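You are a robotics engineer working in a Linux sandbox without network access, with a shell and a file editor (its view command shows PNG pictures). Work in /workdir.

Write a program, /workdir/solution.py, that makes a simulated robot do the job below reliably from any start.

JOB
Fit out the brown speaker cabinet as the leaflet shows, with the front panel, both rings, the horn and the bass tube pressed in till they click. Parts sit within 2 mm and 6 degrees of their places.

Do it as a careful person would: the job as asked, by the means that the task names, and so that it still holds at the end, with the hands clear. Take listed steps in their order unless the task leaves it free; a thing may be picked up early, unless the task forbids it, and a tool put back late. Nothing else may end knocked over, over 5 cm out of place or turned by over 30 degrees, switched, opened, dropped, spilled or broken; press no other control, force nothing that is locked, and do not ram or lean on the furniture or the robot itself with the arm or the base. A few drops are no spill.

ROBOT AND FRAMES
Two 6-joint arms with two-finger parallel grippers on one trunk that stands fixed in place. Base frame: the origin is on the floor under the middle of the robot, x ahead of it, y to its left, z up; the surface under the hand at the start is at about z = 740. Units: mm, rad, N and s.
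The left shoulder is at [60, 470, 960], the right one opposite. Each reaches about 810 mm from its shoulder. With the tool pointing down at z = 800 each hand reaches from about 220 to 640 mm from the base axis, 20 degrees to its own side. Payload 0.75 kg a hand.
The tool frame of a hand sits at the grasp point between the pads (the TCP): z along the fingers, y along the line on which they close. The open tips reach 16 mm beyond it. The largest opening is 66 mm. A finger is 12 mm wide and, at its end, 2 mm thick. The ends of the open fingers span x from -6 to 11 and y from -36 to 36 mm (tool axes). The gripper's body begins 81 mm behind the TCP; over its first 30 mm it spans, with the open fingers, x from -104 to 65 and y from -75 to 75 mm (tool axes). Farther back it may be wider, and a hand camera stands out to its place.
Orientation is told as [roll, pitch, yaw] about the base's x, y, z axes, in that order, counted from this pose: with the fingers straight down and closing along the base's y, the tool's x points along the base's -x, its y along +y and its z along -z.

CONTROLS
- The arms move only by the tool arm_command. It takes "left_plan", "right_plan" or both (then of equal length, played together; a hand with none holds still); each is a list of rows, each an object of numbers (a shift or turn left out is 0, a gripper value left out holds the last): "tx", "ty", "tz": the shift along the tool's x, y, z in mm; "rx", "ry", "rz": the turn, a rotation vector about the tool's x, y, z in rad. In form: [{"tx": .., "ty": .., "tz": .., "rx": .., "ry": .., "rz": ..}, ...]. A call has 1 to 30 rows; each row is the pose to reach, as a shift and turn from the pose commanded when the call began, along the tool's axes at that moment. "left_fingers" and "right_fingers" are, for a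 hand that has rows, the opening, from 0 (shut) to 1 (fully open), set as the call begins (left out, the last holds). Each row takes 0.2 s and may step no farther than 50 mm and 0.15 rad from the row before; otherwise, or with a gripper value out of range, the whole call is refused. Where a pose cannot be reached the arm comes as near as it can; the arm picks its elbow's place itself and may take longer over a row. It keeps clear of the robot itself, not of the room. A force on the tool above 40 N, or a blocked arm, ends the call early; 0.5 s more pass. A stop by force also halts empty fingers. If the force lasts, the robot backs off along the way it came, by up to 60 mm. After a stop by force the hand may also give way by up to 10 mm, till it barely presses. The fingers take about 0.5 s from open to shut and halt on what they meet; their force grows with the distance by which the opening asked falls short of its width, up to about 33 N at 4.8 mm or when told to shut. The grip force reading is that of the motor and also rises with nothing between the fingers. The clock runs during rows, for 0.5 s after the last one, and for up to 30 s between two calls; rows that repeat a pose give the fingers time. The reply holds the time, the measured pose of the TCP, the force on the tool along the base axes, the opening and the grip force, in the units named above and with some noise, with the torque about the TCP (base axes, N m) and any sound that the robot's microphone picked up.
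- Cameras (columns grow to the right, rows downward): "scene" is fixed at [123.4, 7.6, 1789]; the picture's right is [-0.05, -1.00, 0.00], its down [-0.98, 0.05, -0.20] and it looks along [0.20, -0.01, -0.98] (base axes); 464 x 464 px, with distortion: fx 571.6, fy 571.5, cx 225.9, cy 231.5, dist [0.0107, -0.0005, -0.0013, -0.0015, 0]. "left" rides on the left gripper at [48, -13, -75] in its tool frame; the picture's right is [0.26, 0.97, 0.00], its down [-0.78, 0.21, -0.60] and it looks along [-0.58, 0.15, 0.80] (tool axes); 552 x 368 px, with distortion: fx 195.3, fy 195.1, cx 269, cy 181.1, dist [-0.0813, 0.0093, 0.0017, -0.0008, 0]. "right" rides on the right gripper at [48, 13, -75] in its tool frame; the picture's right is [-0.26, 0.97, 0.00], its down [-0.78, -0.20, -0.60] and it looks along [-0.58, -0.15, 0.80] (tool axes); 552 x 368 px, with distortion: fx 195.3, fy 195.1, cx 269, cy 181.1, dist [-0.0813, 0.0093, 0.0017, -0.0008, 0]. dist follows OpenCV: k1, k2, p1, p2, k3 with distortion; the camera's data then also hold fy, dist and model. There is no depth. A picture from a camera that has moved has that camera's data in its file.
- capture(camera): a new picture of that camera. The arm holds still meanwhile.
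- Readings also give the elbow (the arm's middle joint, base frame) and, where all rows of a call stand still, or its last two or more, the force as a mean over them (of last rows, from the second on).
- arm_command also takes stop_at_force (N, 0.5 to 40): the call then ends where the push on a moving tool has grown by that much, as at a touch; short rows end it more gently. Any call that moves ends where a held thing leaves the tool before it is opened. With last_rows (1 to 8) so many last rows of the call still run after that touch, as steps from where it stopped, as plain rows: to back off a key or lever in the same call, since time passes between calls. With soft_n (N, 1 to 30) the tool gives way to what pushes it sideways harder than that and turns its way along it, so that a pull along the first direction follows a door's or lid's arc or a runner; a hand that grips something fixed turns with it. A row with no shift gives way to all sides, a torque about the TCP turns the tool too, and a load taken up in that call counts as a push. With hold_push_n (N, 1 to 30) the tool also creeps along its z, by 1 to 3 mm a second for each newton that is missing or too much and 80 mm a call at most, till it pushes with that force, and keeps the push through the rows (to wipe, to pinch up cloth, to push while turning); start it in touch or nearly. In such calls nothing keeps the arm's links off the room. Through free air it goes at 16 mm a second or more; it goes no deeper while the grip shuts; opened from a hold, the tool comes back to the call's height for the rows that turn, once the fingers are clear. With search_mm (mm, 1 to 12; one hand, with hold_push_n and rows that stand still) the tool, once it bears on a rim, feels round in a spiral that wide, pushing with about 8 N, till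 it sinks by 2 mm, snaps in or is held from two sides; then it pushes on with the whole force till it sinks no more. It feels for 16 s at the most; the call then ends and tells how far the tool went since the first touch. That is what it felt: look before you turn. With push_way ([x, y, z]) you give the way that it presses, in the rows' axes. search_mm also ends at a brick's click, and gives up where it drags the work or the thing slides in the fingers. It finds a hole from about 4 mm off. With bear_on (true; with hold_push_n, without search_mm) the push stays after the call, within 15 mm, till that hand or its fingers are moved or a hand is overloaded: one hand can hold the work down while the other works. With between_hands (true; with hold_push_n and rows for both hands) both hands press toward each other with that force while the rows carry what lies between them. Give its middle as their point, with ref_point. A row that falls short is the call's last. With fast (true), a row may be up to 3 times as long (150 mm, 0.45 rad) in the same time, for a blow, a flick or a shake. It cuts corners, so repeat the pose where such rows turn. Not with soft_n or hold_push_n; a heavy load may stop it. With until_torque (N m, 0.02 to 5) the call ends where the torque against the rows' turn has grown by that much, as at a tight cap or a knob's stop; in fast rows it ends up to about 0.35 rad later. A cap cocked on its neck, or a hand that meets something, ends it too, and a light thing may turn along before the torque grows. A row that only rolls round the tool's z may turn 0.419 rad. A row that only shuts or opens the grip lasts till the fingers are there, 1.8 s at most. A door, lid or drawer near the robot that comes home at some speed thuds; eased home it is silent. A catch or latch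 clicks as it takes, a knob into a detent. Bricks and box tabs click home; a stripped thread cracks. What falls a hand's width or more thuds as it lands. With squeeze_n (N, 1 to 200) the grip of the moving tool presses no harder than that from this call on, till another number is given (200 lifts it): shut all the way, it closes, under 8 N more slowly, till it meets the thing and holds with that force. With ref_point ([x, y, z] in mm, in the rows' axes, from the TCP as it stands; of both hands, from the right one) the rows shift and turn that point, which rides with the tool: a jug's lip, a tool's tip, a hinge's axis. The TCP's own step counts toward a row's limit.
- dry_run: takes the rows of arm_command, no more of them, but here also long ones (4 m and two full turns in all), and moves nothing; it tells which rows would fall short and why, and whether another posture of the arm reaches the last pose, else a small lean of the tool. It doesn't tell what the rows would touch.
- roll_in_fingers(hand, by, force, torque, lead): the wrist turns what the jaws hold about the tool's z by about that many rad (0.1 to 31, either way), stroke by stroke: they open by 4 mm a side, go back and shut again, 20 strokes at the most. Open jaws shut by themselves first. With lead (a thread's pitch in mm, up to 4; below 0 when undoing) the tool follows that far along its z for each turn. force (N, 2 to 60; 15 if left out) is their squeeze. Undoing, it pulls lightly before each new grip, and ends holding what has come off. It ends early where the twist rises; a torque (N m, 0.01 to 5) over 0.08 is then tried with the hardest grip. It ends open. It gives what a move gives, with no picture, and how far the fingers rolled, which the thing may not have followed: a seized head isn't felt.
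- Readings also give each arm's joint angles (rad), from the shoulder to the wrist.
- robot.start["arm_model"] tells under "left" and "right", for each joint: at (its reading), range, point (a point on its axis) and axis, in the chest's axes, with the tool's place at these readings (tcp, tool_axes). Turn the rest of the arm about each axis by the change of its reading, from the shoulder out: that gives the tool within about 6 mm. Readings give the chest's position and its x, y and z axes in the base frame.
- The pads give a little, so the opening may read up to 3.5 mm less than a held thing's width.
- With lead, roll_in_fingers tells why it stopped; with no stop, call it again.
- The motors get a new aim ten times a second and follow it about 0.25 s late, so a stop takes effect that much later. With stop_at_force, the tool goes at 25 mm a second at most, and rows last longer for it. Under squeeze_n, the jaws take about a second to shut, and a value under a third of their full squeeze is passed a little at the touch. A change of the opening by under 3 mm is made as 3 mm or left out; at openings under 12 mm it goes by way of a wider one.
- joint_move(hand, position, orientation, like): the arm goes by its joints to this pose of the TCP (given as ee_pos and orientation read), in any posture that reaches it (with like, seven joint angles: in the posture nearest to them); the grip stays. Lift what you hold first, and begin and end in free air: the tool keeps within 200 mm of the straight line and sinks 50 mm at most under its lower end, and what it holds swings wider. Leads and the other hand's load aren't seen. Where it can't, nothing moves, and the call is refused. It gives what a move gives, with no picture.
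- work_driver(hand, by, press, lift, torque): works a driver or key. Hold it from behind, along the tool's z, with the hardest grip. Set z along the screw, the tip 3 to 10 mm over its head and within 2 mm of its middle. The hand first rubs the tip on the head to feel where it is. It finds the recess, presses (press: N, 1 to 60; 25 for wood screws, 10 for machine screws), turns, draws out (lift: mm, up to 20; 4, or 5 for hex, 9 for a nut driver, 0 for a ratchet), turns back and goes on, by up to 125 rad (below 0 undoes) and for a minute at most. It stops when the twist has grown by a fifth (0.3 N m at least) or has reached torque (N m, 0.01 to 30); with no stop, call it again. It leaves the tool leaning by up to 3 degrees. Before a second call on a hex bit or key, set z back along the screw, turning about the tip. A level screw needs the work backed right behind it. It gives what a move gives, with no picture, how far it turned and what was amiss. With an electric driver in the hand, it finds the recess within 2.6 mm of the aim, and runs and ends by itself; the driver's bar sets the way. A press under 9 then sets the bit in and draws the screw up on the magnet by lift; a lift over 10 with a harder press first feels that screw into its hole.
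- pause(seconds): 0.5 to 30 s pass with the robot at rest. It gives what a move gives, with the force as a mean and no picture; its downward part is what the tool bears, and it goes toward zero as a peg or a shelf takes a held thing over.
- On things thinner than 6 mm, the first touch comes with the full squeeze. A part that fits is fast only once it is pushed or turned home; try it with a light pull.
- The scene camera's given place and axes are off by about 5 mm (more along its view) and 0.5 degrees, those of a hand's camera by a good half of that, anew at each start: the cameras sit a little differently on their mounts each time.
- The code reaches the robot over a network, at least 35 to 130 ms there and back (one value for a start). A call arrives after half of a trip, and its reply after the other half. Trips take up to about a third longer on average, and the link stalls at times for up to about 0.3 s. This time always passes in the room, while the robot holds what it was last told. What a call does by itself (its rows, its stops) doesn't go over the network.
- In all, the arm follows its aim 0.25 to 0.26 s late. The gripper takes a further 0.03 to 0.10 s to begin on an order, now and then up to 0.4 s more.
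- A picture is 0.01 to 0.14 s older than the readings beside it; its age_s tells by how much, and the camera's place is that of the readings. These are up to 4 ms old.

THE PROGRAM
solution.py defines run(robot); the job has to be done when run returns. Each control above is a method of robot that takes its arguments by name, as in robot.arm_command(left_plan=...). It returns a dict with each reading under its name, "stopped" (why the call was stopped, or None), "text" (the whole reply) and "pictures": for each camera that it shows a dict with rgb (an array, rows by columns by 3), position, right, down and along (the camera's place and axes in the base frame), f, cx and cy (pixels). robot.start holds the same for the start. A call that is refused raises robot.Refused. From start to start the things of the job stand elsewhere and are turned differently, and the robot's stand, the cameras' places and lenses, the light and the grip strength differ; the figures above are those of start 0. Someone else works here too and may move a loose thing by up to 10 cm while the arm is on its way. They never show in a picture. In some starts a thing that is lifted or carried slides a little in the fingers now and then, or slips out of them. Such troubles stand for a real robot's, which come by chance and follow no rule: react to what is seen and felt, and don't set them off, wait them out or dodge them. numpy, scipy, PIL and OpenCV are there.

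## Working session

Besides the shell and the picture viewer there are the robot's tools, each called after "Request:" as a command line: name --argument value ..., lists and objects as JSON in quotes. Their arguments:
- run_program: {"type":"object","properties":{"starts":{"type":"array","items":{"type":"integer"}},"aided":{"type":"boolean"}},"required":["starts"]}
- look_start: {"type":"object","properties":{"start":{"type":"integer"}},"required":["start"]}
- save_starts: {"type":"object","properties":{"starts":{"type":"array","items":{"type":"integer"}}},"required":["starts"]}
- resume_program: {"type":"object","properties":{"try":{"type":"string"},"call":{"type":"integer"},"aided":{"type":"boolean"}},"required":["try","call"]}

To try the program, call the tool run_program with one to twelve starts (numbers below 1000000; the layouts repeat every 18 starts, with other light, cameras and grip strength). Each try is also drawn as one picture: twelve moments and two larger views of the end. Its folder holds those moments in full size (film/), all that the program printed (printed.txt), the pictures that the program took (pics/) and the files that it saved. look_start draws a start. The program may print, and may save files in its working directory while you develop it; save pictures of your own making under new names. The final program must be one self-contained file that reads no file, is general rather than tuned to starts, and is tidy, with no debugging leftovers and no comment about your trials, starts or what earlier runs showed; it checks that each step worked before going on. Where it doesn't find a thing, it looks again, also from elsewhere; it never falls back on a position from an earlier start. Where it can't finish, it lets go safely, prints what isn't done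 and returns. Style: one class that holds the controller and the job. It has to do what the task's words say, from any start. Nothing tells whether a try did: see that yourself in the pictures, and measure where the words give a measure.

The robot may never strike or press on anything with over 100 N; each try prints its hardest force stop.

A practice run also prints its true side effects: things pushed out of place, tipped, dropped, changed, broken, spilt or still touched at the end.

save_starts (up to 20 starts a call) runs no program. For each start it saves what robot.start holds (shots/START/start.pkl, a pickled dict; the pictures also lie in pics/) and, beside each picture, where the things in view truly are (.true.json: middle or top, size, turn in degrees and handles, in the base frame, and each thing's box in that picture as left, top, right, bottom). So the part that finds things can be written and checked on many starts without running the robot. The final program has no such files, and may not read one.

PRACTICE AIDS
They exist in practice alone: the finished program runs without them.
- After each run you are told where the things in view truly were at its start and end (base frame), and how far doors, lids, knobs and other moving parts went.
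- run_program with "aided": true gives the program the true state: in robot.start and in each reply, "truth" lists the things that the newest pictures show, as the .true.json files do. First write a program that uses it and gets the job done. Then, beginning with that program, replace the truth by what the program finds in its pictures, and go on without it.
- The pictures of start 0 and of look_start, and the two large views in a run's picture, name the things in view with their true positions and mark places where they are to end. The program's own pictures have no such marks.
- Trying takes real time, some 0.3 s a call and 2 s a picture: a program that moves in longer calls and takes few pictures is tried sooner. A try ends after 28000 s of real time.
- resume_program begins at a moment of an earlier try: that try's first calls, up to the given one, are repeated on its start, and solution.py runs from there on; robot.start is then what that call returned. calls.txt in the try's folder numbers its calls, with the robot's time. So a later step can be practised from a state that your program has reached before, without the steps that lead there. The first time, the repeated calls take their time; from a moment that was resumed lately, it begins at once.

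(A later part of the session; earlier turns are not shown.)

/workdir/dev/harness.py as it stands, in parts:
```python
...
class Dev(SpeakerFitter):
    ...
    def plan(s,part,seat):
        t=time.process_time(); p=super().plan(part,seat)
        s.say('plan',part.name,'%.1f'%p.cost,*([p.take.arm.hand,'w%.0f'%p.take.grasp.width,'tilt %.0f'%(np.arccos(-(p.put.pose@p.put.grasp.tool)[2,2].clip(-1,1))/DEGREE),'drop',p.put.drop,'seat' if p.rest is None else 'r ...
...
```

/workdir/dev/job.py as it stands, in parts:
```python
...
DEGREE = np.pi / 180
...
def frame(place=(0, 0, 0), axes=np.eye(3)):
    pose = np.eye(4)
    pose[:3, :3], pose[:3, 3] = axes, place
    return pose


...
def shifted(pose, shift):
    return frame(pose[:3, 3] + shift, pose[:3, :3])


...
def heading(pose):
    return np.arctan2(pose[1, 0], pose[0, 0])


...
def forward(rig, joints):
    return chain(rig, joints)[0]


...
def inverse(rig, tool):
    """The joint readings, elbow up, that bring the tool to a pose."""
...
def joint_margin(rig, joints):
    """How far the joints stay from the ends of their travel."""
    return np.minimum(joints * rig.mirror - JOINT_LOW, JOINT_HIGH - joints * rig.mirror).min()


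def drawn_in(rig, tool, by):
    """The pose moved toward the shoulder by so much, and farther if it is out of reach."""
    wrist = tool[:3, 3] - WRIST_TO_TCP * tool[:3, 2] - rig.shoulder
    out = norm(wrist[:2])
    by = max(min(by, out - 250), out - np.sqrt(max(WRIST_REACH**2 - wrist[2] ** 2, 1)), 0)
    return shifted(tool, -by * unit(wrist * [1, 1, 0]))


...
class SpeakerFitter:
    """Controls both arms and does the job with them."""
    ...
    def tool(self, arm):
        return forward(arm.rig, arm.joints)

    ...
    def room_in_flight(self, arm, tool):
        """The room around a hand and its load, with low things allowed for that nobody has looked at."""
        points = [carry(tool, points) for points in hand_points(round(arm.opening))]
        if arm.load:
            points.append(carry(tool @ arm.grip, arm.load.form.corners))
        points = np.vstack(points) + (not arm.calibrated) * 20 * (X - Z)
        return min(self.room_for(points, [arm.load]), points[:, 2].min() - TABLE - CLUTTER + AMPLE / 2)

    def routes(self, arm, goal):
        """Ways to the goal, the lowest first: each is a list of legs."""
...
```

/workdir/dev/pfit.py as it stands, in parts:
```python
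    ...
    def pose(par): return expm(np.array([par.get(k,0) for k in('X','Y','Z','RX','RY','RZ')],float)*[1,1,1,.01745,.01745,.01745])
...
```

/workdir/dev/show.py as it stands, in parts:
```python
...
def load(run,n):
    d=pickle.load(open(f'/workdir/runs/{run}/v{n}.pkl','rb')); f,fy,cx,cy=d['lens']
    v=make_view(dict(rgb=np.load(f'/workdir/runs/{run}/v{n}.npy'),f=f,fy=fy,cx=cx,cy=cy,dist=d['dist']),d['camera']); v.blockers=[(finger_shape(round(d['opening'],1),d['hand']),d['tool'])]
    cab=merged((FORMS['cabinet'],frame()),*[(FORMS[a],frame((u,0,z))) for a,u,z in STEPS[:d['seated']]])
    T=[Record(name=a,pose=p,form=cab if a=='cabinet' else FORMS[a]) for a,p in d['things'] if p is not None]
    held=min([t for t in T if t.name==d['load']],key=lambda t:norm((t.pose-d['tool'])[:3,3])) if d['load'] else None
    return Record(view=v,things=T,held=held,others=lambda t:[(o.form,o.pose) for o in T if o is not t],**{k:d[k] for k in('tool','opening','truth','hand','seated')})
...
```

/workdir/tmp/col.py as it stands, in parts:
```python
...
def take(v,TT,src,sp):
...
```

```bash
cd /workdir; cat src/40_motion.py src/50_sight.py
```

```text
# ---------------------------------------------------------------- the robot at work


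class Trouble(Exception):
    """A step did not work."""


class SpeakerFitter:
    """Controls both arms and does the job with them."""

    def __init__(self, robot):
        self.robot = robot
        self.arms = [Record(hand=hand, nominal=make_rig(hand), rig=make_rig(hand), load=None, parked=False, doubts=0,
                            calibrated=False, view=make_view(robot.start["pictures"][hand], None),
                            ways=np.zeros(6), sag=np.zeros(6), play=JOINT_PLAY.copy(),
                            friction_doubt=[np.diag(sizes) ** 2 for sizes in zip(JOINT_SAG, JOINT_PLAY / 3)])
                     for hand in ("right", "left")]
        self.cabinet, self.leaflet = thing("cabinet"), thing("leaflet")
        self.things = [self.cabinet]
        self.edge, self.clicks = WORKPLACE[0][0], 0
        self.note(robot.start)

    # ------------------------------------------------------------ moving

    def note(self, reply):
        """Take over a reply's readings.  The joint angles are rounded, so the TCP's place sharpens them."""
        self.reply = reply
        self.clicks += "snap" in reply["text"] or "click" in reply["text"]
        for arm in self.arms:
            joints = np.array(reply[arm.hand + "_joint angles"])[[0, 1, 3, 4, 5, 6]]
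            axes = Rotation.from_euler("xyz", reply[arm.hand + "_orientation"]).as_matrix() @ STRAIGHT_DOWN
            miss = step_between(forward(arm.nominal, joints), frame(reply[arm.hand + "_ee_pos"], axes))
            weights = np.repeat([5e-3, 0.7], 3)
            slopes = jacobian(arm.nominal, joints) * weights[:, None]
            arm.joints = joints + np.linalg.solve(slopes.T @ slopes + np.eye(6), slopes.T @ (weights * miss))
            arm.opening = reply[arm.hand + "_width"]
            if arm.load:
                arm.load.pose = self.tool(arm) @ arm.grip

    def tool(self, arm):
        return forward(arm.rig, arm.joints)

    def take_control(self, arm):
        """Rows count from the commanded pose, which no reading tells, so command a known one."""
        arm.command = drawn_in(arm.nominal, shifted(forward(arm.nominal, arm.joints), 5 * Z), 0)
        angles = Rotation.from_matrix(arm.command[:3, :3] @ STRAIGHT_DOWN).as_euler("xyz")
        try:
            self.note(self.robot.joint_move(hand=arm.hand, position=arm.command[:3, 3].tolist(),
                                            orientation=angles.tolist(), like=self.reply[arm.hand + "_joint angles"]))
        except self.robot.Refused:
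            arm.command = forward(arm.nominal, arm.joints + arm.sag)
        arm.aim = inverse(arm.nominal, arm.command)
        arm.sag[1:3] = (arm.aim - arm.joints)[1:3]

    def send(self, arm, aims, **options):
        """Give the motors these aims, one after the other.  Tells whether nothing stopped them."""
        poses, last = [], arm.aim
        for aim in aims:
            step = step_between(forward(arm.nominal, last), forward(arm.nominal, aim))
            count = int(max(norm(step[:3]) / 42, norm(step[3:]) / 0.13)) + 1
            poses += [forward(arm.nominal, between) for between in np.linspace(last, aim, count + 1)[1:]]
            last = aim
        for first in range(0, len(poses), 22):
            steps = [step_between(np.eye(4), inv(arm.command) @ pose) for pose in poses[first:first + 22]]
            rows = [dict(zip(("tx", "ty", "tz", "rx", "ry", "rz"), step.tolist())) for step in steps]
            self.note(self.robot.arm_command(**{arm.hand + "_plan": rows}, **options))
            arm.command = forward(arm.nominal, arm.joints) if self.reply["stopped"] else poses[first + len(rows) - 1]
            arm.aim = inverse(arm.nominal, arm.command)
            if arm.load and arm.opening < arm.grasp.width - arm.grasp.give:
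                self.lose(arm)
            if "out of reach" in self.reply["text"]:
                self.take_control(arm)
                return False
            if self.reply["stopped"]:
                return False
        return True

    def lose(self, arm):
        part, arm.load = arm.load, None
        part.lost = True
        raise Trouble(f"the {part.name} has slipped out of the fingers")

    def learn_friction(self, arm, wanted, moved, travelled):
        """Correct the sag and the play of each joint that moved by how far it fell short in free air."""
        for joint in np.nonzero(moved)[0]:
            drift = np.array([JOINT_SAG[joint] * (2 * travelled + 0.03), JOINT_PLAY[joint] * (0.2 * travelled + 0.03)])
            doubt, share = arm.friction_doubt[joint] + np.diag(drift**2), np.array([1, arm.ways[joint]])
            gain = doubt @ share / (share @ doubt @ share + JOINT_SCATTER[joint] ** 2)
            change = gain * np.clip((wanted - arm.joints)[joint], -0.02, 0.02)
            arm.sag[joint] += change[0]
            arm.play[joint] = np.clip(arm.play[joint] + change[1], 0.001, 0.025)
            arm.friction_doubt[joint] = doubt - np.outer(gain, share @ doubt)

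    def follow(self, arm, path):
        """Go along joint angles, aiming ahead by what gravity and friction hold back."""
        start, aims = arm.joints, []
        if joint_margin(arm.rig, path[-1]) < -0.1:
            raise Trouble(f"the {arm.hand} arm can't reach that far")
        for before, joints in zip([start, *path], path):
            arm.ways = np.where(np.abs(joints - before) > 1e-4, np.sign(joints - before), arm.ways)
            aims.append(joints + arm.sag + arm.play * arm.ways)
        if not self.send(arm, aims + aims[-1:]):
            raise Trouble(f"the {arm.hand} arm was stopped on its way")
        self.learn_friction(arm, path[-1], (arm.joints - start) * arm.ways > 0.005, norm(path[-1] - start))

    def glide(self, arm, goal, pace=20):
        self.follow(arm, straight_path(arm.rig, self.tool(arm), goal, pace))

    def miss(self, arm, goal, point):
        return step_between(self.tool(arm) @ frame(point), goal @ frame(point))

    def inch(self, arm, goal, point, free=True):
        """One small move that puts a point of the tool where the goal has it.

        A joint that turns back has to cross its friction and lands less exactly, so others stand in where they can.
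        But one that will have to turn back on the way down does so at once, while there is room.
        """
        weights = np.array([1, 1, 0.4, 70, 70, 70])
        slopes, miss = weights[:, None] * jacobian(arm.rig, arm.joints, point), weights * self.miss(arm, goal, point)
        sinking = np.linalg.lstsq(slopes, -weights * np.r_[Z, 0, 0, 0])[0]
        coming = np.where(np.abs(sinking) > 7e-4, np.sign(sinking), arm.ways)
        changes = (moving * np.linalg.lstsq(slopes * moving, miss)[0] for moving in product((0, 1), repeat=6))
        change = min(changes, key=lambda step: norm([*slopes @ step - miss, *REVERSAL_ERROR * (step * coming < 0)]))
        wanted, arm.ways = arm.joints + change, np.where(change, np.sign(change), arm.ways)
        if self.send(arm, [np.where(change, wanted + arm.sag + arm.play * arm.ways, arm.aim)]) and free:
            self.learn_friction(arm, wanted, change, norm(change))

    def set_fingers(self, arm, opening, squeeze=200):
        self.send(arm, [arm.aim], squeeze_n=squeeze, **{arm.hand + "_fingers": min(opening / FULL_OPENING, 1.0)})

    # ------------------------------------------------------------ keeping clear

    def room_for(self, points, ignore=()):
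        """How far points stay from the table, the robot's stand, the leaflets and all things but those to ignore."""
        room = min(points[:, 2].min() - TABLE, (points - STAND_CORNER)[:, ::2].max(1).min(), AMPLE)
        for other in self.things:
            if other.pose is not None and not any(other is ignored for ignored in ignore):
                room = min(room, gap(other.form, other.pose, points))
        return min(room, self.room_at_back(points))

    def room_at_back(self, points):
        """The leaflet and those of the next jobs stand in a row, with gaps only where a part lies."""
        if self.leaflet.pose is None:
            return AMPLE
        local = carry(inv(self.leaflet.pose), points)
        in_front = -carry(frame(axes=turn_y(-LEAFLET_LEAN)), local)[:, 0]
        for other in self.things:
            if other.pose is not None:
                depth, across, _ = carry(inv(self.leaflet.pose), other.pose[:3, 3])
                if depth > -60 and abs(across) > LEAFLET_WIDTH / 2:
                    aside = local[:, 1] * np.sign(across)
                    aside = np.minimum(aside - LEAFLET_WIDTH / 2, abs(across) + other.form.radius + 42 - aside)
                    in_front = np.maximum(in_front, np.minimum(aside, LEAFLET_DEPTH - local[:, 0]))
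        return in_front.min()

    def room_in_flight(self, arm, tool):
        """The room around a hand and its load, with low things allowed for that nobody has looked at."""
        points = [carry(tool, points) for points in hand_points(round(arm.opening))]
        if arm.load:
            points.append(carry(tool @ arm.grip, arm.load.form.corners))
        points = np.vstack(points) + (not arm.calibrated) * 20 * (X - Z)
        return min(self.room_for(points, [arm.load]), points[:, 2].min() - TABLE - CLUTTER + AMPLE / 2)

    def routes(self, arm, goal):
        """Ways to the goal, the lowest first: each is a list of legs."""
        start, rig = self.tool(arm), arm.rig
        top = max(start[2, 3], goal[2, 3])
        for rise, draw_in in product((0, 20, 45, 80, 130), (0, 60, 140)):
            ends = [shifted(pose, (top + rise - pose[2, 3]) * Z) for pose in (start, goal)]
            ends = [drawn_in(rig, pose, draw_in) for pose in ends]
            yield [straight_path(rig, start, ends[0]), joint_path(rig, *ends), straight_path(rig, ends[1], goal)]

    def travel(self, arm, goal):
        """Go to a pose through free air.  The way may be tight only near ends that are tight."""
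        for other in self.arms:
            if other is not arm and not other.parked:
                self.park(other)
        arm.parked = False
        self.go_round(arm, goal)

    def go_round(self, arm, goal):
        ends = [(pose[:3, 3], self.room_in_flight(arm, pose) - 1.5) for pose in (self.tool(arm), goal)]
        for route in self.routes(arm, goal):
            path = sum(route, [])
            tools = (forward(arm.rig, joints) for joints in path)
            if all(self.room_in_flight(arm, tool) >= min(18, *(room + 0.15 * norm(tool[:3, 3] - place)
                                                               for place, room in ends)) for tool in tools):
                return self.follow(arm, path)
        raise Trouble(f"the {arm.hand} arm has no free way")

    def park(self, arm):
        """Bring a hand to its own side, out of the other's way and of the scene camera's view."""
        side = np.sign(arm.rig.shoulder[1])
        self.go_round(arm, frame([270, 590 * side, 980], turn_z(0.3 * side) @ STRAIGHT_DOWN))
        arm.parked = True

    # ------------------------------------------------------------ looking

    def snapshot(self, arm):
        return make_view(self.robot.capture(camera=arm.hand)["pictures"][arm.hand], np.eye(4))

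    def from_pose(self, arm, view, tool, opening):
        """A view as a hand's camera has it with the tool at this pose."""
        blockers = [(finger_shape(round(opening, 1), arm.hand), tool)]
        return Record(**{**vars(view), "camera": tool @ arm.rig.mount, "blockers": blockers,
                         "error": 0.3 if arm.calibrated else 3})

    def look(self, arm):
        return self.from_pose(arm, self.snapshot(arm), self.tool(arm), arm.opening)

    def others(self, item):
        return [(other.form, other.pose) for other in self.things if other is not item and other.pose is not None]

    def viewpoints(self, arm, point, distances, room, tilts=(0, 0.25, 0.5, 0.75)):
        """Free poses in reach from which a hand's camera sees a point, clear of the fingers."""
        outward = np.arctan2(*(point - arm.rig.shoulder)[1::-1])
        for away, tilt, lean, spin in product(distances, tilts, (0, -0.4, 0.4), (0, -0.6, 0.6, -1.2, 1.2)):
            axes = turn_z(outward) @ turn(lean * X) @ turn_y(-tilt) @ turn_z(spin) @ STRAIGHT_DOWN
            tool = frame(point - axes @ (arm.rig.mount[:3, 3] + away * unit(np.array([-0.2, 0, 1]))), axes)
            if joint_margin(arm.rig, inverse(arm.rig, tool)) > 0.08:
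                if self.room_in_flight(arm, shifted(tool, (room - 20) * (X / 2 - Z))) > 20:
                    yield tool

    def shown(self, arm, tool, points, item=None):
        """Which points the camera would see from a pose, past the fingers and all things but one."""
        view = self.from_pose(arm, arm.view, tool, arm.opening)
        return unhidden(view, points, self.others(item))

    # ------------------------------------------------------------ calibrating

    def first_sight(self, arm):
        """Look over the table from high up till cabinet and leaflet are found.  Gives the cabinet's pose and a shot."""
        side = np.sign(arm.rig.shoulder[1])
        for aside, x, spin in product((130, 10, 250), (340, 390), (-0.2, -0.6, 0.2)):
            pose = drawn_in(arm.rig, frame([x, aside * side, 1020], turn_z(spin * side) @ STRAIGHT_DOWN), 0)
            self.travel(arm, pose)
            shot = Record(joints=arm.joints, view=self.snapshot(arm))
            view = self.from_pose(arm, shot.view, self.tool(arm), arm.opening)
            if self.leaflet.pose is None:
                found = search(view, self.leaflet.form, frame(), ((400, 900), WORKPLACE[1]), headings=0.25)
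                self.leaflet.pose = levelled(found[0].pose) if found and found[0].quality > 0.62 else None
            found = search(view, self.cabinet.form, frame(), WORKPLACE)
            if found and found[0].quality > 0.58 and self.leaflet.pose is not None:
                return levelled(found[0].pose), shot
        raise Trouble(f"the {arm.hand} camera finds no cabinet with its leaflet")

    def calibrate(self, arm):
        """Find an arm's errors from views of the cabinet and the fingertips.  Gives those views."""
        first = not any(other.calibrated for other in self.arms)
        cabinet, shot = self.first_sight(arm)
        if first or norm((cabinet - self.cabinet.pose)[:3, 3]) > 45:
            self.cabinet.pose = cabinet
        rim = carry(cabinet, spots((-116, 116), (-38, 38), RIM + 1, (9, 3)))
        poses = [pose for pose in self.viewpoints(arm, rim.mean(0), (170, 220, 280, 350, 430), 30)
                 if self.shown(arm, pose, rim, self.cabinet).mean() > 0.8]
        shots = [shot]
        for pose in most_telling(arm.hand, poses, cabinet, 6):
            self.travel(arm, pose)
            shots.append(Record(joints=arm.joints, view=self.snapshot(arm)))
        rig, cabinet, agreeing = solve_calibration(arm.hand, shots, arm.opening, cabinet)
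        if agreeing < 6:
            raise Trouble(f"the {arm.hand} camera's views of the cabinet don't agree")

        def views():
            return [self.from_pose(arm, shot.view, forward(rig, shot.joints), arm.opening) for shot in shots]

        arm.rig, arm.calibrated = rig, True
        leaflet = find_in_all(views(), self.leaflet.form, self.leaflet.pose, spread([20, 20, 1], [0.3, 0.3, 3]),
                              [(self.cabinet.form, cabinet)])
        if first:
            self.leaflet.pose = levelled(leaflet.pose)
        else:
            # Both arms must agree on where things are: by the cabinet, unless the leaflet shows that it was moved.
            move, by_leaflet = levelled(self.cabinet.pose) @ inv(cabinet), self.leaflet.pose @ inv(levelled(leaflet.pose))
            if leaflet.quality > 0.6 and norm(((move - by_leaflet) @ cabinet)[:3, 3]) > 12:
                move = by_leaflet
            rig.shoulder, cabinet = carry(move, rig.shoulder), move @ cabinet
            rig.offsets[0] += heading(move) * rig.mirror[0]
        self.cabinet.pose = cabinet
        return views()

    # ------------------------------------------------------------ finding things

    def sweep(self, arm, area, away=270):
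        """Views that together show as much of an area as this arm can see from near by."""
        cells = block(*(np.arange(*span, 30) for span in area), [TABLE + 20])
        depth, across, _ = carry(inv(self.leaflet.pose), cells).T
        cells = cells[(depth < np.where(np.abs(across) > LEAFLET_WIDTH / 2, LEAFLET_DEPTH, 0)) & (cells[:, 0] > self.edge)]
        aims = block(*(np.linspace(*span, int(np.ptp(span) / 130) + 3)[1:-1] for span in area), [TABLE])
        poses = [pose for aim in aims for pose in self.viewpoints(arm, aim, [away], 30, (0, 0.35))]
        shown = []
        for pose in poses:
            rays = cells - carry(pose, arm.rig.mount[:3, 3])
            shown.append(self.shown(arm, pose, cells) & (norm(rays, axis=1) < 1.5 * away) & (unit(rays)[:, 2] < -0.65))
        views, unseen = [], np.ones(len(cells), bool)
        while poses and len(views) < 4:
            best = np.argmax((shown & unseen).sum(1))
            if (shown[best] & unseen).mean() < 0.04:
                break
            unseen &= ~shown[best]
            self.travel(arm, poses[best])
            views.append(self.look(arm))
        return views

    def seek(self, item, views, area, witnesses=()):
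        """Search views for a thing, at places that no other thing takes.  Tells whether it was found."""
        others, tried, best = self.others(item), [], Record(quality=0.56, pose=None)
        taken = [footprint(other.form, other.pose) for other in self.things if other is not item
                 and other.pose is not None and {item.name, other.name} != {"brace", "stand"}]
        for view, rest in product(views, item.rests + item.falls):
            for found in search(view, item.form, rest, area, others):
                middle = footprint(item.form, found.pose).mean(0).tolist()
                if item is self.cabinet and found.pose[:3, 0] @ item.pose[:3, 0] < 0:
                    continue
                if (found.quality < 0.56 or any(cv2.pointPolygonTest(place, middle, True) > -5 for place in taken)
                        or any(norm(step_between(pose, found.pose) * np.repeat([1, 30], 3)) < 4 for pose in tried)):
                    continue
                tried.append(found.pose)
                found = find_in_all([*views, *witnesses], item.form, found.pose, resting_doubt(item, 2.5), others)
                if found.quality > best.quality:
                    best = Record(quality=found.quality, pose=found.pose, rest=rest)
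        if best.pose is not None:
            item.pose, item.rest, item.lost = levelled(best.pose, best.rest), best.rest, False
        return best.pose is not None

    def find_again(self, item, last=None):
        """Search for a thing around where it was, then over the whole table, from ever other places."""
        areas = [] if last is None else [(around(last, 140), 220)]
        if item.lost:
            item.falls = TUMBLES[item.name]
        for area, away in [*areas, (WORKPLACE, 300), *((area, 170) for area, _ in areas), (WORKPLACE, 220)]:
            for arm in sorted(self.arms, key=lambda arm: abs(arm.rig.shoulder[1] - np.mean(area[1]))):
                if not arm.load and arm.opening < FULL_OPENING - 3:
                    self.set_fingers(arm, FULL_OPENING)
                if self.seek(item, self.sweep(arm, area, away), area):
                    return
        raise Trouble(f"the {item.name} can't be found")

    def survey(self):
        """Calibrate both arms and find everything that the job needs."""
        views, witnesses = [], []
        for arm in self.arms:
            self.take_control(arm)
        for arm in self.arms:
            witnesses += self.keep_trying(4, self.calibrate, arm)
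            x, y = self.cabinet.pose[:2, 3]
            views += self.sweep(arm, ((x - 160, x + 210), sorted((y, y + 400 * np.sign(arm.rig.shoulder[1])))))
        names = ("panel", "rack", "foam", "board", "woofer", "woofer", "ring", "ring", "horn", "tweeter", "tube")
        items = [thing(name) for name in names]
        self.things += items
        for item in [item for item in items if not self.seek(item, views, WORKPLACE, witnesses)]:
            self.find_again(item)
        rack = items[1]
        self.things = [item for item in self.things if item is not rack] + [thing("stand", rack.pose)]
        self.things += [thing("brace", rack.pose @ pose) for pose in IN_STAND]
        self.edge = table_edge(views + witnesses, min(item.pose[0, 3] for item in self.things))

    def sight(self, view, item, slack):
        """Refine the pose of a thing at rest.  Tells whether it is there."""
        guess = item.pose if item.rest is None else levelled(item.pose, item.rest)
        found = find(view, item.form, guess, resting_doubt(item, slack), self.others(item))
        there = bool(found) and found.quality > (0.42 if slack < 3 else 0.5)
        if there and found.count > item.form.radius:
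            item.pose = found.pose
        return there

    def review(self, arm, view, part):
        """Check the things around a part, for someone may have moved one."""
        for item in self.things:
            points = carry(item.pose, item.form.corners)
            if item is not part and norm(points - part.pose[:3, 3], axis=1).min() < 130:
                if unhidden(view, points, self.others(item)).mean() > 0.6 and not self.sight(view, item, 3):
                    self.seek(item, [view], around(item.pose, 130))

    def sight_load(self, arm, view):
        """See how the load sits in the fingers: as it was taken, unless it has clearly slid."""
        part, tool, form, angles = arm.load, self.tool(arm), arm.load.form, (0, 18, -18, 36, -36, 54, -54)
        if part.name == "foam":
            form, angles = squashed(form, arm.grip[1, :3], arm.opening / arm.grasp.width), angles[:3]
        doubt, pads = spread([3, 0.5, 3], [2, 8, 2], tool[:3, :3]), frame(FINGERTIP - 3 * Z)
        cases = [(tool @ pads @ frame(axes=turn_y(angle * DEGREE)) @ inv(pads) @ arm.taken, doubt) for angle in angles]
        pose, slid = find_simplest(shaded(view), form, [(cases[0][0], 0.1 * doubt), *cases], self.others(part))
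        arm.doubts = arm.doubts + 1 if pose is None else 0
        if pose is None:
            raise Trouble(f"the {part.name} isn't seen in the fingers")
        part.pose, arm.grip = pose, inv(tool) @ pose
        if slid:
            arm.taken, change = arm.grip, step_between(arm.grasp.tool @ pads, inv(arm.grip) @ pads)
            if norm(change[:3]) > 4.5 or norm(change[3:]) > 6 * DEGREE:
                arm.grasp = Record(**{**vars(arm.grasp), "tool": inv(arm.grip)})
                raise Trouble(f"the {part.name} has slid in the fingers")

    def sight_seated(self, arm, part, seat):
        """See how a part lies in the cabinet.  Gives the step to it from its seat."""
        view = self.look(arm)
        self.sight(view, self.cabinet, 2)
        home = self.cabinet.pose @ seat
        cases = [(home, spread([1.2, 1.2, 0.5], [0.6, 0.6, 2])), (shifted(home, 3 * Z), spread([3, 3, 5], [5, 5, 5]))]
        if part.name == "foam":
            cases = [(home, spread([3.5, 3.5, 0.4], [0.4, 0.4, 6])), (shifted(home, 8 * Z), spread([4] * 3, [9] * 3))]
        cases.append((part.pose, spread([2, 2, 8], [3, 3, 3])))
        pose, _ = find_simplest(view, part.form, cases, self.others(part), 0.15 if part.name == "foam" else 0.07)
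        if pose is None:
            part.lost = True
            raise Trouble(f"the {part.name} isn't seen in its place")
        part.pose = pose
        middle = frame((part.form.low + part.form.high) / 2)
        return step_between(home @ middle, pose @ middle)
```

```bash
cd /workdir; cat src/60_plan.py src/70_handling.py src/80_job.py
```

```text
    # ------------------------------------------------------------ planning

    def crowding(self, tool, opening, part):
        """How tight it is for the hand at a pose."""
        fingers, body = hand_points(round(opening))
        if self.room_for(carry(tool, fingers[fingers[:, 2] > 12]), [part]) < 0.5:
            return np.inf
        room = self.room_for(carry(tool, fingers[fingers[:, 2] <= 12]), [part])
        if room > -1:
            room = min(room, self.room_for(carry(tool, body), [part]) / 2 - 1)
        return 4 / np.clip(room, 1, 8) + 20 * max(1 - room, 0) if room > -1 else np.inf

    def best_hold(self, arm, part, pose, grasp, opening, rise=25, drops=(0,)):
        """The cheapest way for an arm to have a part at a pose in this grasp, or a drop above that pose."""
        best = Record(arm=arm, grasp=grasp, cost=np.inf)
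        poses = alike(part.form, pose)
        strains = [strain(arm.rig, turned @ grasp.tool, rise) + grasp.cost for turned in poses]
        for k, drop in product(np.argsort(strains), drops):
            cost = strains[k] + 0.4 * (drop - drops[0])
            if cost + 0.5 < best.cost:
                cost += self.crowding(shifted(poses[k] @ grasp.tool, drop * Z), opening, part)
                if cost < best.cost:
                    best.cost, best.pose, best.drop = cost, poses[k], drop
        return best

    def best_take(self, arm, part, pose, grasp):
        return self.best_hold(arm, part, pose, grasp, grasp.taking)

    def best_put(self, arm, part, pose, grasp):
        return self.best_hold(arm, part, pose, grasp, grasp.leaving)

    def best_seating(self, arm, part, pose, grasp):
        rise, drops = HEIGHTS[part.name][0] + 18, DROPS.get(part.name, (0,))
        hold = self.best_hold(arm, part, pose, grasp, grasp.leaving, rise, drops)
        hold.cost *= 1.5
        return hold

    def holds(self, best, part, pose, choice=GRASPS):
        """All arms and grasps that serve at a pose, the cheapest first."""
        holds = [best(arm, part, pose, grasp) for arm, grasp in product(self.arms, choice[part.name])]
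        return sorted((hold for hold in holds if hold.cost < np.inf), key=lambda hold: hold.cost)

    def best_pair(self, holds, best, part, pose, limit=np.inf):
        """Of these holds, the one that is cheapest if it has to serve at a second pose too: the cost and both."""
        pair = np.inf, None, None
        for hold in holds:
            if hold.cost + 0.7 < min(pair[0], limit):
                second = best(hold.arm, part, pose, hold.grasp)
                if hold.cost + second.cost < pair[0]:
                    pair = hold.cost + second.cost, hold, second
        return pair

    def free_spots(self, part, arms, rests):
        """Poses in which a part can rest on the table between the arms, with their costs, the likeliest first."""
        free, corner = np.ones((600, 400), np.uint8), np.array([0, -600])
        free[:, :int(self.edge / 2) + 1] = 0
        for form, pose in [*self.others(part), (self.leaflet.form, self.leaflet.pose)]:
            cv2.fillConvexPoly(free, ((footprint(form, pose) - corner) / 2).round().astype(np.int32), 0)
        room = 2 * cv2.distanceTransform(free, cv2.DIST_L2, 3)
        middle = np.clip(self.cabinet.pose[1, 3], -100, 0)
        places = block(np.arange(self.edge, self.leaflet.pose[0, 3], 8), middle + np.arange(-200, 220, 8), [TABLE])
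        far = np.maximum(np.max([norm(places - arm.rig.shoulder, axis=1) for arm in arms], 0), 600) / 50
        spots, chance = [], np.random.default_rng(0)
        for rest, angle in product(rests, np.arange(0, 360, 15) * DEGREE):
            pose = frame(axes=turn_z(angle)) @ rest
            if carry(pose, part.form.corners)[:, 2].min() > 2:
                continue
            rim = footprint(part.form, pose)
            rim = np.vstack([rim, (rim + np.roll(rim, 1, 0)) / 2, rim / 2])
            columns, rows = ((places[:, None, :2] + rim - corner) / 2).round().astype(int).T
            spare = room[rows.clip(0, 599), columns.clip(0, 399)].min(0)
            spots += [(15 / min(spare[k], 25), far[k] + chance.exponential(1.5), pose, places[k], rest)
                      for k in np.nonzero(spare > 6)[0]]
        spots = sorted(spots, key=lambda spot: spot[0] + spot[1])[:600]
        return [(cost, shifted(pose, place), rest) for cost, _, pose, place, rest in spots]

    def relay(self, part, takes, onward, best):
        """Better a plan by a carry to a spot where one of the onward holds can take over.  Gives such spots too."""
        useful, rests = [], part.rests + [rest for rest in part.falls if part.pose[2, 2] < -0.5 < rest[2, 2]]
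        for count, (cost, pose, rest) in enumerate(self.free_spots(part, (takes[0].arm, onward[0].arm), rests)):
            if count > 60 and best.cost < 14 + count / 15:
                break
            cost += DETOUR - 3
            cost += self.best_pair(onward, self.best_take, part, pose, best.cost - cost - takes[0].cost)[0]
            if cost + takes[0].cost < best.cost:
                useful.append((cost, pose))
                first, take, put = self.best_pair(takes, self.best_put, part, pose, best.cost - cost)
                if cost + first < best.cost:
                    best = Record(cost=cost + first, take=take, put=put, rest=rest, spot=pose)
        return best, [pose for _, pose in sorted(useful, key=lambda spot: spot[0])]

    def plan(self, part, seat):
        """The next carry for a part: to its seat, or to a spot from which one or two more bring it there."""
        arm, goal = self.holder(part), self.cabinet.pose @ seat
        takes = [Record(arm=arm, grasp=arm.grasp, cost=0)] if arm else self.holds(self.best_take, part, part.pose)
        cost, take, put = self.best_pair(takes, self.best_seating, part, goal)
        best = Record(cost=cost, take=take, put=put, rest=None)
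        if takes and cost > takes[0].cost + DETOUR and (onward := self.holds(self.best_seating, part, goal)):
            best, spots = self.relay(part, takes, onward, best)
            for spot in spots[:4]:
                if best.cost == np.inf and (onward := self.holds(self.best_put, part, spot)):
                    best = self.relay(part, takes, onward, best)[0]
        return best


    # ------------------------------------------------------------ handling

    def holder(self, part):
        return next((arm for arm in self.arms if arm.load is part), None)

    def hover(self, arm, tool, rise):
        self.travel(arm, drawn_in(arm.rig, shifted(tool, rise * Z), 0))

    def rise(self, arm, by):
        self.glide(arm, drawn_in(arm.rig, shifted(self.tool(arm), by * Z), 0), 12)

    def spot(self, arm, item, slack):
        """Look at a thing that should be near by, and give the view.  If it has gone, find it and start anew."""
        view = self.look(arm)
        if not self.sight(view, item, slack):
            if not self.seek(item, [view], around(item.pose, 140)):
                self.find_again(item, item.pose)
            raise Trouble(f"the {item.name} wasn't where it had been seen")
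        return view

    def lower(self, arm, goal, point, free=False):
        """Go down to a pose in short steps.  Gives how far above it the hand was held up."""
        behind, above = 0, -self.miss(arm, goal, point)[2]
        while above > 0.6 and behind < 6:
            step = min(above, np.clip(above / 4, 3, 6))
            self.inch(arm, shifted(goal, (above - step - behind) * Z), point, free)
            before, above = above, -self.miss(arm, goal, point)[2]
            behind = behind + 2 if before - above < 0.4 * step else max(behind - 2, 0)
        if free and above > 2.5:
            raise Trouble(f"the {arm.hand} hand is held up")
        return above

    def centre(self, arm, goal, within, drag=False):
        """Bring the fingertips sideways to where a pose has them.  To drag, aim beyond by what friction holds back."""
        beyond = np.zeros(3)
        for _ in range(6 if drag else 2):
            miss = self.miss(arm, goal, FINGERTIP)
            if norm(miss[:2]) > within or abs(miss[5]) > DEGREE:
                self.inch(arm, shifted(goal, beyond), FINGERTIP, free=False)
                beyond += 0.6 * drag * self.miss(arm, goal, FINGERTIP)[:3] * [1, 1, 0]

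    def press(self, arm, point, most):
        """Push straight down at a point of the tool, harder and harder up to a force, or till it clicks."""
        clicks = self.clicks
        for force in np.arange(8, most + 1, 6):
            levers = -jacobian(arm.rig, arm.joints, point)[2]
            aim = arm.joints + arm.sag + force * levers / JOINT_STIFFNESS + arm.play * np.tanh(levers / 100)
            if not self.send(arm, np.linspace(arm.aim, aim, 3)[[1, 2, 2]]) or self.clicks > clicks:
                break
        self.send(arm, np.linspace(arm.aim, arm.joints + arm.sag, 3)[1:])

    def pick(self, part, take):
        """Take a part off the table and see that it is in the fingers."""
        arm, grasp, turned = take.arm, take.grasp, inv(part.pose) @ take.pose

        def goal(height=0):
            return shifted(part.pose @ turned @ grasp.tool, height * Z)

        self.hover(arm, goal(), 65)
        self.set_fingers(arm, grasp.taking)
        self.review(arm, self.spot(arm, part, 5), part)
        self.glide(arm, goal(22))
        self.spot(arm, part, 2)
        self.lower(arm, goal(10), FINGERTIP, free=True)
        self.centre(arm, goal(9), 2)
        if self.lower(arm, goal(), FINGERTIP) < 2.5:
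            self.centre(arm, goal(), 2)
            self.set_fingers(arm, 0, grasp.squeeze)
        if not -grasp.give < arm.opening - grasp.width < 2.5:
            self.set_fingers(arm, grasp.taking)
            raise Trouble(f"the fingers missed the {part.name}")
        off = step_between(inv(grasp.tool), inv(self.tool(arm)) @ part.pose @ turned)
        arm.load, arm.grasp, arm.doubts = part, grasp, 0
        arm.grip = arm.taken = nudged(inv(grasp.tool), off * [1, 0, 1, 0, 1, 0])
        self.rise(arm, 25)
        self.sight_load(arm, self.look(arm))

    def let_go(self, arm):
        arm.load = None
        self.set_fingers(arm, arm.grasp.leaving)

    def set_down(self, part, plan, steady=True):
        """Put the load on a free spot of the table, by feel alone if the camera can't tell how it is held."""
        arm, by_feel = plan.put.arm, plan.put.arm.doubts > 1
        self.hover(arm, plan.put.pose @ inv(arm.grip), 45)
        view = self.look(arm)
        if not by_feel:
            self.sight_load(arm, view)
        self.review(arm, view, part)
        goal, point = plan.put.pose @ inv(arm.grip), arm.grip[:3, 3]
        if not by_feel:
            self.glide(arm, shifted(goal, 15 * Z))
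            self.lower(arm, shifted(goal, 7 * Z), point, free=True)
        self.lower(arm, shifted(goal, -2 * Z), point)
        self.let_go(arm)
        part.pose, part.rest, part.lost = plan.spot, plan.rest, by_feel or not steady
        self.rise(arm, 45)
        if not part.lost:
            self.spot(arm, part, 4)

    def lay_aside(self, arm):
        """Put the load down on any free spot; if the hand can't rest it properly, then as it hangs in the fingers."""
        part = arm.load
        for rests in (part.rests, [on_table(part.form, STRAIGHT_DOWN @ arm.grip[:3, :3])]):
            for _, pose, rest in self.free_spots(part, [arm], rests):
                put = self.best_put(arm, part, pose, arm.grasp)
                if put.cost < np.inf:
                    self.set_down(part, Record(put=put, spot=pose, rest=rest), rests is part.rests)
                    return
        raise Trouble(f"there is no room to put the {part.name} down")

    def overlook(self, arm, tool):
        """Go to this pose, or beside it if the load would hide the cabinet there, and look at both."""
        rim = carry(self.cabinet.pose, spots((-116, 116), (-38, 38), RIM + 1.5, (15, 2)))

        def share(pose):
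            view = self.from_pose(arm, arm.view, pose, arm.opening)
            return unhidden(view, rim, [(arm.load.form, pose @ arm.grip)]).mean()

        poses = [drawn_in(arm.rig, shifted(tool, aside * self.cabinet.pose[:3, 1]), 0) for aside in (0, 50, -50)]
        self.travel(arm, poses[0] if share(poses[0]) > 0.25 else max(poses, key=share))
        self.sight_load(arm, self.spot(arm, self.cabinet, 5))

    def over(self, arm, seat, height):
        """The tool's pose that has the load so high over its seat, and the load's place in the tool's frame."""
        return shifted(self.cabinet.pose @ seat, height * Z) @ inv(arm.grip), arm.grip[:3, 3]

    def line_up(self, arm, seat, height):
        """Bring the load down to a height over its seat, by what the camera sees of both, till it is right over it."""
        for tries in range(4):
            if tries:
                self.glide(arm, self.over(arm, seat, height + 16)[0])
            self.lower(arm, *self.over(arm, seat, height + 9), free=True)
            view = self.look(arm)
            self.sight(view, self.cabinet, 1.2)
            self.sight_load(arm, view)
            self.lower(arm, *self.over(arm, seat, height), free=True)
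            if norm(self.miss(arm, *self.over(arm, seat, height))[:2]) < 0.9 + 0.2 * tries:
                break

    def insert(self, part, put, seat):
        """Bring the load down into its seat, press it home if it must click, and let go."""
        arm, (clear, tight), clicks = put.arm, HEIGHTS[part.name], self.clicks
        self.overlook(arm, self.over(arm, seat, clear + 32)[0])
        self.glide(arm, self.over(arm, seat, clear + 18)[0])
        self.line_up(arm, seat, max(tight + 1.5, put.drop))
        if self.lower(arm, *self.over(arm, seat, put.drop)) > max(5, GUIDED.get(part.name, 0) - put.drop):
            raise Trouble(f"the {part.name} catches on its way in")
        if part.name in CLICKING and not put.drop and self.clicks == clicks:
            self.press(arm, arm.grip[:3, 3], 32)
        self.let_go(arm)
        part.rest = None
        self.rise(arm, 35 + max(RIM - seat[2, 3] - part.form.high[2], 0))

    def push(self, part, seat):
        """Press a part in the cabinet home with the fingertips, or drag the foam to its place.  Gives the arm."""
        holds = self.holds(self.best_take, part, part.pose, PUSHES)
        if not holds:
            raise Trouble(f"the fingertips can't get at the {part.name}")
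        arm, tool = holds[0].arm, inv(self.cabinet.pose) @ holds[0].pose @ holds[0].grasp.tool
        rise, move = 30 + max(RIM - tool[2, 3], 0), seat @ inv(part.pose) @ self.cabinet.pose
        self.hover(arm, self.cabinet.pose @ tool, rise)
        self.set_fingers(arm, holds[0].grasp.taking)
        self.spot(arm, self.cabinet, 2.5)
        self.glide(arm, shifted(self.cabinet.pose @ tool, 16 * Z))
        self.lower(arm, shifted(self.cabinet.pose @ tool, 7 * Z), FINGERTIP, free=True)
        self.lower(arm, shifted(self.cabinet.pose @ tool, -1.5 * Z), FINGERTIP)
        if part.name == "foam":
            move = frame([*move[:2, 3], 0], turn_z(heading(move)))
            self.centre(arm, self.cabinet.pose @ move @ inv(self.cabinet.pose) @ self.tool(arm), 0.5, drag=True)
        else:
            self.press(arm, FINGERTIP, 38 if part.name in CLICKING else 14)
        self.rise(arm, rise + 8)
        self.set_fingers(arm, FULL_OPENING)
        return arm

    def fit(self, part, put):
        """Put the load into its seat and see that it is home, with a few pushes if need be."""
        arm, seat, clicks = put.arm, inv(self.cabinet.pose) @ put.pose, self.clicks
        self.insert(part, put, seat)
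        part.tries += 1
        loose = part.name == "foam"
        for pushes in range(5 if loose else 3):
            if pushes:
                arm = self.push(part, seat)
            off = self.sight_seated(arm, part, seat)
            aside, askew, allowed = norm(off[:2]), norm(off[3:]) / DEGREE, 0.9 + 0.15 * (part.tries + pushes)
            placed = aside < (allowed if loose else 3.5) and off[2] < allowed + 0.5 and askew < 3 * allowed + 1
            if self.clicks > clicks if part.name in CLICKING else placed:
                self.things = [item for item in self.things if item is not part]
                inside = inv(self.cabinet.pose) @ part.pose if loose else seat
                self.cabinet.form = merged((self.cabinet.form, frame()), (part.form, inside))
                return
            if off[2] > 3 if loose else aside > 3.5:
                break
        raise Trouble(f"the {part.name} isn't home")

    # ------------------------------------------------------------ the job

    def back_off(self):
        """Lift each hand out of a tight place."""
        for arm in self.arms:
            for _ in range(4):
                if not arm.parked and self.room_in_flight(arm, self.tool(arm)) < 12:
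                    self.rise(arm, 22)

    def keep_trying(self, count, action, *arguments):
        for left in reversed(range(count)):
            try:
                return action(*arguments)
            except Trouble as trouble:
                if not left:
                    raise
                print(f"Trying again: {trouble}.")

    def carry_once(self, name, seat):
        """Bring a part of this name one carry nearer to its seat.  Tells whether it is home."""
        self.back_off()
        for arm in self.arms:
            if arm.load and arm.doubts > 1:
                self.lay_aside(arm)
        parts = [item for item in self.things if item.name == name]
        for part in parts:
            if part.lost:
                self.find_again(part, part.pose)
        begun = [part for part in parts if self.holder(part) or part.rest is None]
        plan, part = min(((self.plan(part, seat), part) for part in begun or parts), key=lambda pair: pair[0].cost)
        if plan.cost == np.inf and self.holder(part):
            self.lay_aside(self.holder(part))
        if plan.cost == np.inf:
            raise Trouble(f"no way is found to bring the {name} to its place")
        if not self.holder(part):
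            self.pick(part, plan.take)
        if plan.rest is None:
            self.fit(part, plan.put)
        else:
            self.set_down(part, plan)
        return plan.rest is None

    def fit_part(self, name, u, z):
        for _ in range(5):
            if self.keep_trying(9, self.carry_once, name, frame((u, 0, z))):
                return
        raise Trouble(f"the {name} can't be brought to its place")

    def withdraw(self, arm):
        """Put down what a hand still holds, and bring it clear."""
        self.back_off()
        if arm.load:
            self.lay_aside(arm)
        if not arm.parked:
            self.park(arm)

    def work(self):
        steps = list(STEPS)
        try:
            self.survey()
            while steps:
                self.fit_part(*steps[0])
                steps.pop(0)
            print("The cabinet is fitted out.")
        except Trouble as trouble:
            print(f"Giving up: {trouble}.  Not fitted: {', '.join(step[0] for step in steps)}.")
        for arm in sorted(self.arms, key=lambda arm: arm.parked):
            try:
                self.keep_trying(3, self.withdraw, arm)
            except Trouble as trouble:
                print(f"The {arm.hand} hand isn't clear: {trouble}.")


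def run(robot):
    SpeakerFitter(robot).work()
```

```bash
cd /workdir; cat tmp/ed.py; cat dev/log.sh dev/sum.sh; sh dev/log.sh 044_start47 395 440 | head -40; ls runs/044_start47 | grep state; cat dev/t_plan.py
```

```text
def sub(p,a,b):
    p='/workdir/src/'+p; import glob; p=glob.glob(p+'*')[0]; s=open(p).read()
    assert s.count(a)==1,(p,s.count(a),a[:60]); open(p,'w').write(s.replace(a,b))
def between(p,a,z,b):
    p='/workdir/src/'+p; import glob; p=glob.glob(p+'*')[0]; s=open(p).read()
    i=s.index(a); j=s.index(z,i) if z else len(s); open(p,'w').write(s[:i]+b+s[j:])
#!/bin/sh
# condensed log: log.sh run [from] [to]
awk -v a=${2:-0} -v b=${3:-99999} '/^Traceback/{exit} {if ($1+0>0) n=$1+0; if (n>=a && n<=b) print}' /workdir/runs/$1/$(test -f /workdir/runs/$1/log.txt && echo log.txt || echo printed.txt) | sed -E 's/ +/ /g; s/ F \[/ F[/; s/ real [0-9]+ cpu [0-9]+//; s/^ ?([0-9]+) [0-9]+s/\1/; s/-0\.0/0/g; s/ 0\.0/ 0/g; s/\[0\.0/[0/g; s/([0-9])\.0([] ,])/\1\2/g' | cut -c1-170
#!/bin/sh
# notable lines of runs
for r in "$@"; do echo "== $r"; sh /workdir/dev/log.sh $r | grep -E "again:|GAVE|Error|^\[|push|SLID|FAIL|pictures|REFUSED|relay|False" | grep -v "snap\|click" | cut -c1-150 | head -${N:-25}; done
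395 lower left -0.5 calls 2 miss [0.5 0.1 0.5][0.1 0.2 0.1] F[-0.7 -0.5 1.6]
398 seated q89/92 [-0.4 -0.1 1.5][-0.1 -0.1 0.1] T[438 -214 805] y-92 t0 z[797, 813]
398 push
410 lower left 1.4 calls 5 miss [0.5 -0.6 -1.4][0.1 0.1 0.1] F[-4.2 -1.4 12.8]
[413] heard: snap
414 press True [-0.5 -0.3 -0.8][0 0.1 0] [1.3 0.1 12.8]z829.8 [-1.4 -1.3 17.1]z829.6 [0.3 -0.4 22]z828.7 [-1.9 -0.1 3.7]z828.9
417 seated q90/92 [-0.2 0.3 0.2][0 -0.1 -0.1] T[438 -214 804] y-92 t0 z[796, 812]
417 STATE 5 tweeter
417 plan tweeter 6.9 right w32 tilt 12 drop 7 seat (1s)
Trying again: the right arm has no free way.
417 STATE again
417 plan tweeter 6.9 right w32 tilt 12 drop 7 seat (1s)
Trying again: the right arm has no free way.
417 STATE again
417 plan tweeter 6.9 right w32 tilt 12 drop 7 seat (1s)
Trying again: the right arm has no free way.
417 STATE again
417 plan tweeter 6.9 right w32 tilt 12 drop 7 seat (1s)
Trying again: the right arm has no free way.
417 STATE again
417 plan tweeter 6.9 right w32 tilt 12 drop 7 seat (1s)
Trying again: the right arm has no free way.
417 STATE again
417 plan tweeter 6.9 right w32 tilt 12 drop 7 seat (1s)
Trying again: the right arm has no free way.
417 STATE again
417 plan tweeter 6.9 right w32 tilt 12 drop 7 seat (1s)
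Trying again: the right arm has no free way.
417 STATE again
417 plan tweeter 6.9 right w32 tilt 12 drop 7 seat (1s)
Trying again: the right arm has no free way.
417 STATE again
417 plan tweeter 6.9 right w32 tilt 12 drop 7 seat (1s)
GAVE UP the right arm has no free way
417 pictures 76 MB 284
state_122.pkl
state_158.pkl
state_228.pkl
state_261.pkl
state_326.pkl
state_366.pkl
state_417.pkl
state_77.pkl
from dbg import *
import sys
from multiprocessing import Pool
class Fake: pass
def make(s):
    r=Fake(); r.start=start(s); d=SpeakerFitter(r); T=true_things(layout(s)); D=dict(T)
    d.cabinet.pose=D['cabinet']; d.leaflet.pose=D.get('leaflet',frame([*{6:(655,-90),9:(610,-110),16:(655,-50),17:(555,-90)}.get(s,(0,0)),740]))
    d.things+=[thing(n,p) for n,p in T if n not in('cabinet','leaflet')]
    d.edge=[t['centre'][0] for t in layout(s) if 'heat' in t['name']][0]-132
    for a in d.arms: a.calibrated=True
    return d
def job(s):
    d=make(s); out=[]
    for name,u,z in STEPS:
        seat=frame((u,0,z)); t0=time.time(); parts=[t for t in d.things if t.name==name]
        plans=[d.plan(p,seat) for p in parts]; k=np.argmin([p.cost for p in plans]); part,p=parts[k],plans[k]; txt=name[:2]
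        for leg in range(3):
            if p.cost==np.inf: txt+=' FAIL'; break
            tl=lambda P: np.arccos(-(P@p.take.grasp.tool)[2,2].clip(-1,1))/DEGREE
            txt+=f" {p.take.arm.hand[0]}{(str(round(tl(p.take.pose)))+'/' if name=='tube' else '')}{tl(p.put.pose):.0f}:{p.cost:.0f}"+(f'd{p.put.drop}' if p.put.drop>3 else '')
            if p.rest is None: break
            part.pose=p.put.pose; p=d.plan(part,seat)
        d.things=[t for t in d.things if t is not part]; d.cabinet.form=merged((d.cabinet.form,frame()),(part.form,seat)); out.append(txt+(f" ({time.time()-t0:.0f}s)" if time.time()-t0>5 else ''))
    return f"{s:2d} "+'|'.join(out)
if __name__=='__main__':
    with Pool(2) as P:
        for r in P.imap(job,[int(a) for a in sys.argv[1:]] or range(18)): print(r,flush=True)
```

```bash
cd /workdir/dev; cat dbg.py | head -60; cat > ../tmp/way.py <<'E'
from dbg import *
import pickle
from harness import Dev
d=Dev.__new__(Dev); vars(d).update(pickle.load(open('/workdir/runs/044_start47/state_417.pkl','rb')))
part=[t for t in d.things if t.name=='tweeter'][0]
print(part.pose[:3,3],d.leaflet.pose[:3,3],heading(d.leaflet.pose)/DEGREE,d.cabinet.pose[:3,3])
p=SpeakerFitter.plan(d,part,frame((14,0,60)))
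arm=p.take.arm
g=p.take.pose@p.take.grasp.tool
print(g.round(2),arm.opening,p.take.grasp.taking)
for h in (0,22,45,65):
    G=drawn_in(arm.rig,shifted(g,h*Z),0); print(h,G[:3,3].round(),d.room_in_flight(arm,G),joint_margin(arm.rig,inverse(arm.rig,G)))
print(d.room_in_flight(arm,d.tool(arm)),d.tool(arm).round(2))
for r in d.routes(arm,G):
    print([ ' '.join('%.0f'%d.room_in_flight(arm,forward(arm.rig,j)) for j in leg) for leg in r])
E
PYTHONPATH=. python3 ../tmp/way.py
```

```text
import pickle,json,glob,time
from job import *
np.set_printoptions(precision=2,suppress=True,linewidth=200)
def campose(c): return frame(c['position'],Rotation.from_matrix(np.c_[c['right'],c['down'],c['along']]).as_matrix())
def toolof(r,h): return frame(r[h+'_ee_pos'],Rotation.from_euler('xyz',r[h+'_orientation']).as_matrix()@STRAIGHT_DOWN)
def overlay(view,items,size=560,pad=14,whole=False):
    """items: (form,pose,others)"""
    D=[]
    for form,pose,others in items:
        e,p=features(view,form,pose,others); D.append(project(view,carry(pose,e[:,:3]))[0])
    A=np.vstack(D)
    if whole or not len(A): lo=np.zeros(2); hi=np.array(view.image.shape[1::-1])
    else: lo=A.min(0)-pad;hi=A.max(0)+pad
    sc=size/max(hi-lo); M=np.array([[sc,0,-lo[0]*sc],[0,sc,-lo[1]*sc]])
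    im=cv2.warpAffine((255*np.clip(view.image[:,:,::-1]/235.,0,1)**.7).astype(np.uint8),M,(size,size),flags=cv2.INTER_CUBIC)
    for d,col in zip(D,[(0,255,0),(255,0,255),(255,255,0),(0,0,255),(0,160,255)]*9):
        for u in d: cv2.circle(im,tuple(np.round((u-lo)*sc*16).astype(int)),12,col,-1,cv2.LINE_AA,4)
    return im
def label(im,t): cv2.putText(im,t,(4,14),0,.45,(0,0,0),3); cv2.putText(im,t,(4,14),0,.45,(0,255,255),1); return im
def sheet(ims,cols,f='/workdir/tmp/a.png'):
    ims=list(ims)
    while len(ims)%cols: ims.append(np.zeros_like(ims[0]))
    cv2.imwrite(f,np.vstack([np.hstack(ims[i:i+cols]) for i in range(0,len(ims),cols)]))
def truth(s):
    T={}
    for c in('scene','left','right'):
        for t in json.load(open(f'/workdir/shots/{s}/pics/000_{c}.true.json'))['things']: T[(t['name'],tuple(t['centre']))]=t
    return list(T.values())
def start(s): return pickle.load(open(f'/workdir/shots/{s}/start.pkl','rb'))
class Spy:
    """logs every call"""
    def __init__(s,robot): s._r=robot; s.start=robot.start; s.Refused=robot.Refused; s.calls=[]; s.base=0
    def __getattr__(s,name):
        def f(**kw):
            try: r=getattr(s._r,name)(**kw)
            except s.Refused as e: print('REFUSED',name,e); s.calls.append((name,kw,dict(text=str(e)))); raise
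            s.calls.append((name,kw,{k:v for k,v in r.items() if k!='pictures'}))
            if name in('arm_command','joint_move'):
                x=[l for l in r['text'].split('\n') if not l.startswith(('left_','right_','clock','chest','left joints','right joints'))]
                if x or r['stopped']: print(f"[{len(s.calls)+s.base}]",r['stopped'] or '',' | '.join(x)[:300])
            return r
        return f
LYING=frame([0,0,13.6],turn_y(84*DEGREE))@frame([0,0,-22])
def true_things(T):
    """(name,pose) in my frames; board/tube heading ambiguous"""
    out=[]
    for t in T:
        n=t['name']; key={'brown speaker cabinet':'cabinet','green crossover board':'board','foam block':'foam','cabinet brace':'brace','woofer':'woofer','tweeter':'tweeter','grey front panel':'panel','silver trim ring':'ring','red tweeter horn':'horn','black bass tube':'tube','speaker leaflet':'leaflet','brace stand':'stand'}.get(n)
        if not key: continue
        P=frame([*t['centre'][:2],740],turn_z((t['yaw']+90)*DEGREE))
        if key=='brace': P=shifted(P,5*Z)
        if key=='leaflet': P=P@frame([-64.6,0,0])
        if key=='tube': P=P@frame(axes=turn_z(np.pi))@LYING
        out.append((key,P))
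    return out
def scene_view(s,pic=None):
    pic=pic or start(s)['pictures']['scene']; v=make_view(pic,campose(pic)); C=dict(true_things(truth(s)))['cabinet']
    f=find(v,FORMS['cabinet'],C,spread([9,9,5],[.3,.3,.7])); v.camera=C@inv(frame(f.pose[:3,3],turn_z(heading(f.pose))))@v.camera; return v

def layout(s,_c={}):Traceback (most recent call last):
  File "/workdir/dev/../tmp/way.py", line 1, in <module>
    from dbg import *
  File "/workdir/dev/dbg.py", line 2, in <module>
    from job import *
  File "/workdir/dev/job.py", line 13, in <module>
    import cv2
ModuleNotFoundError: No module named 'cv2'
```

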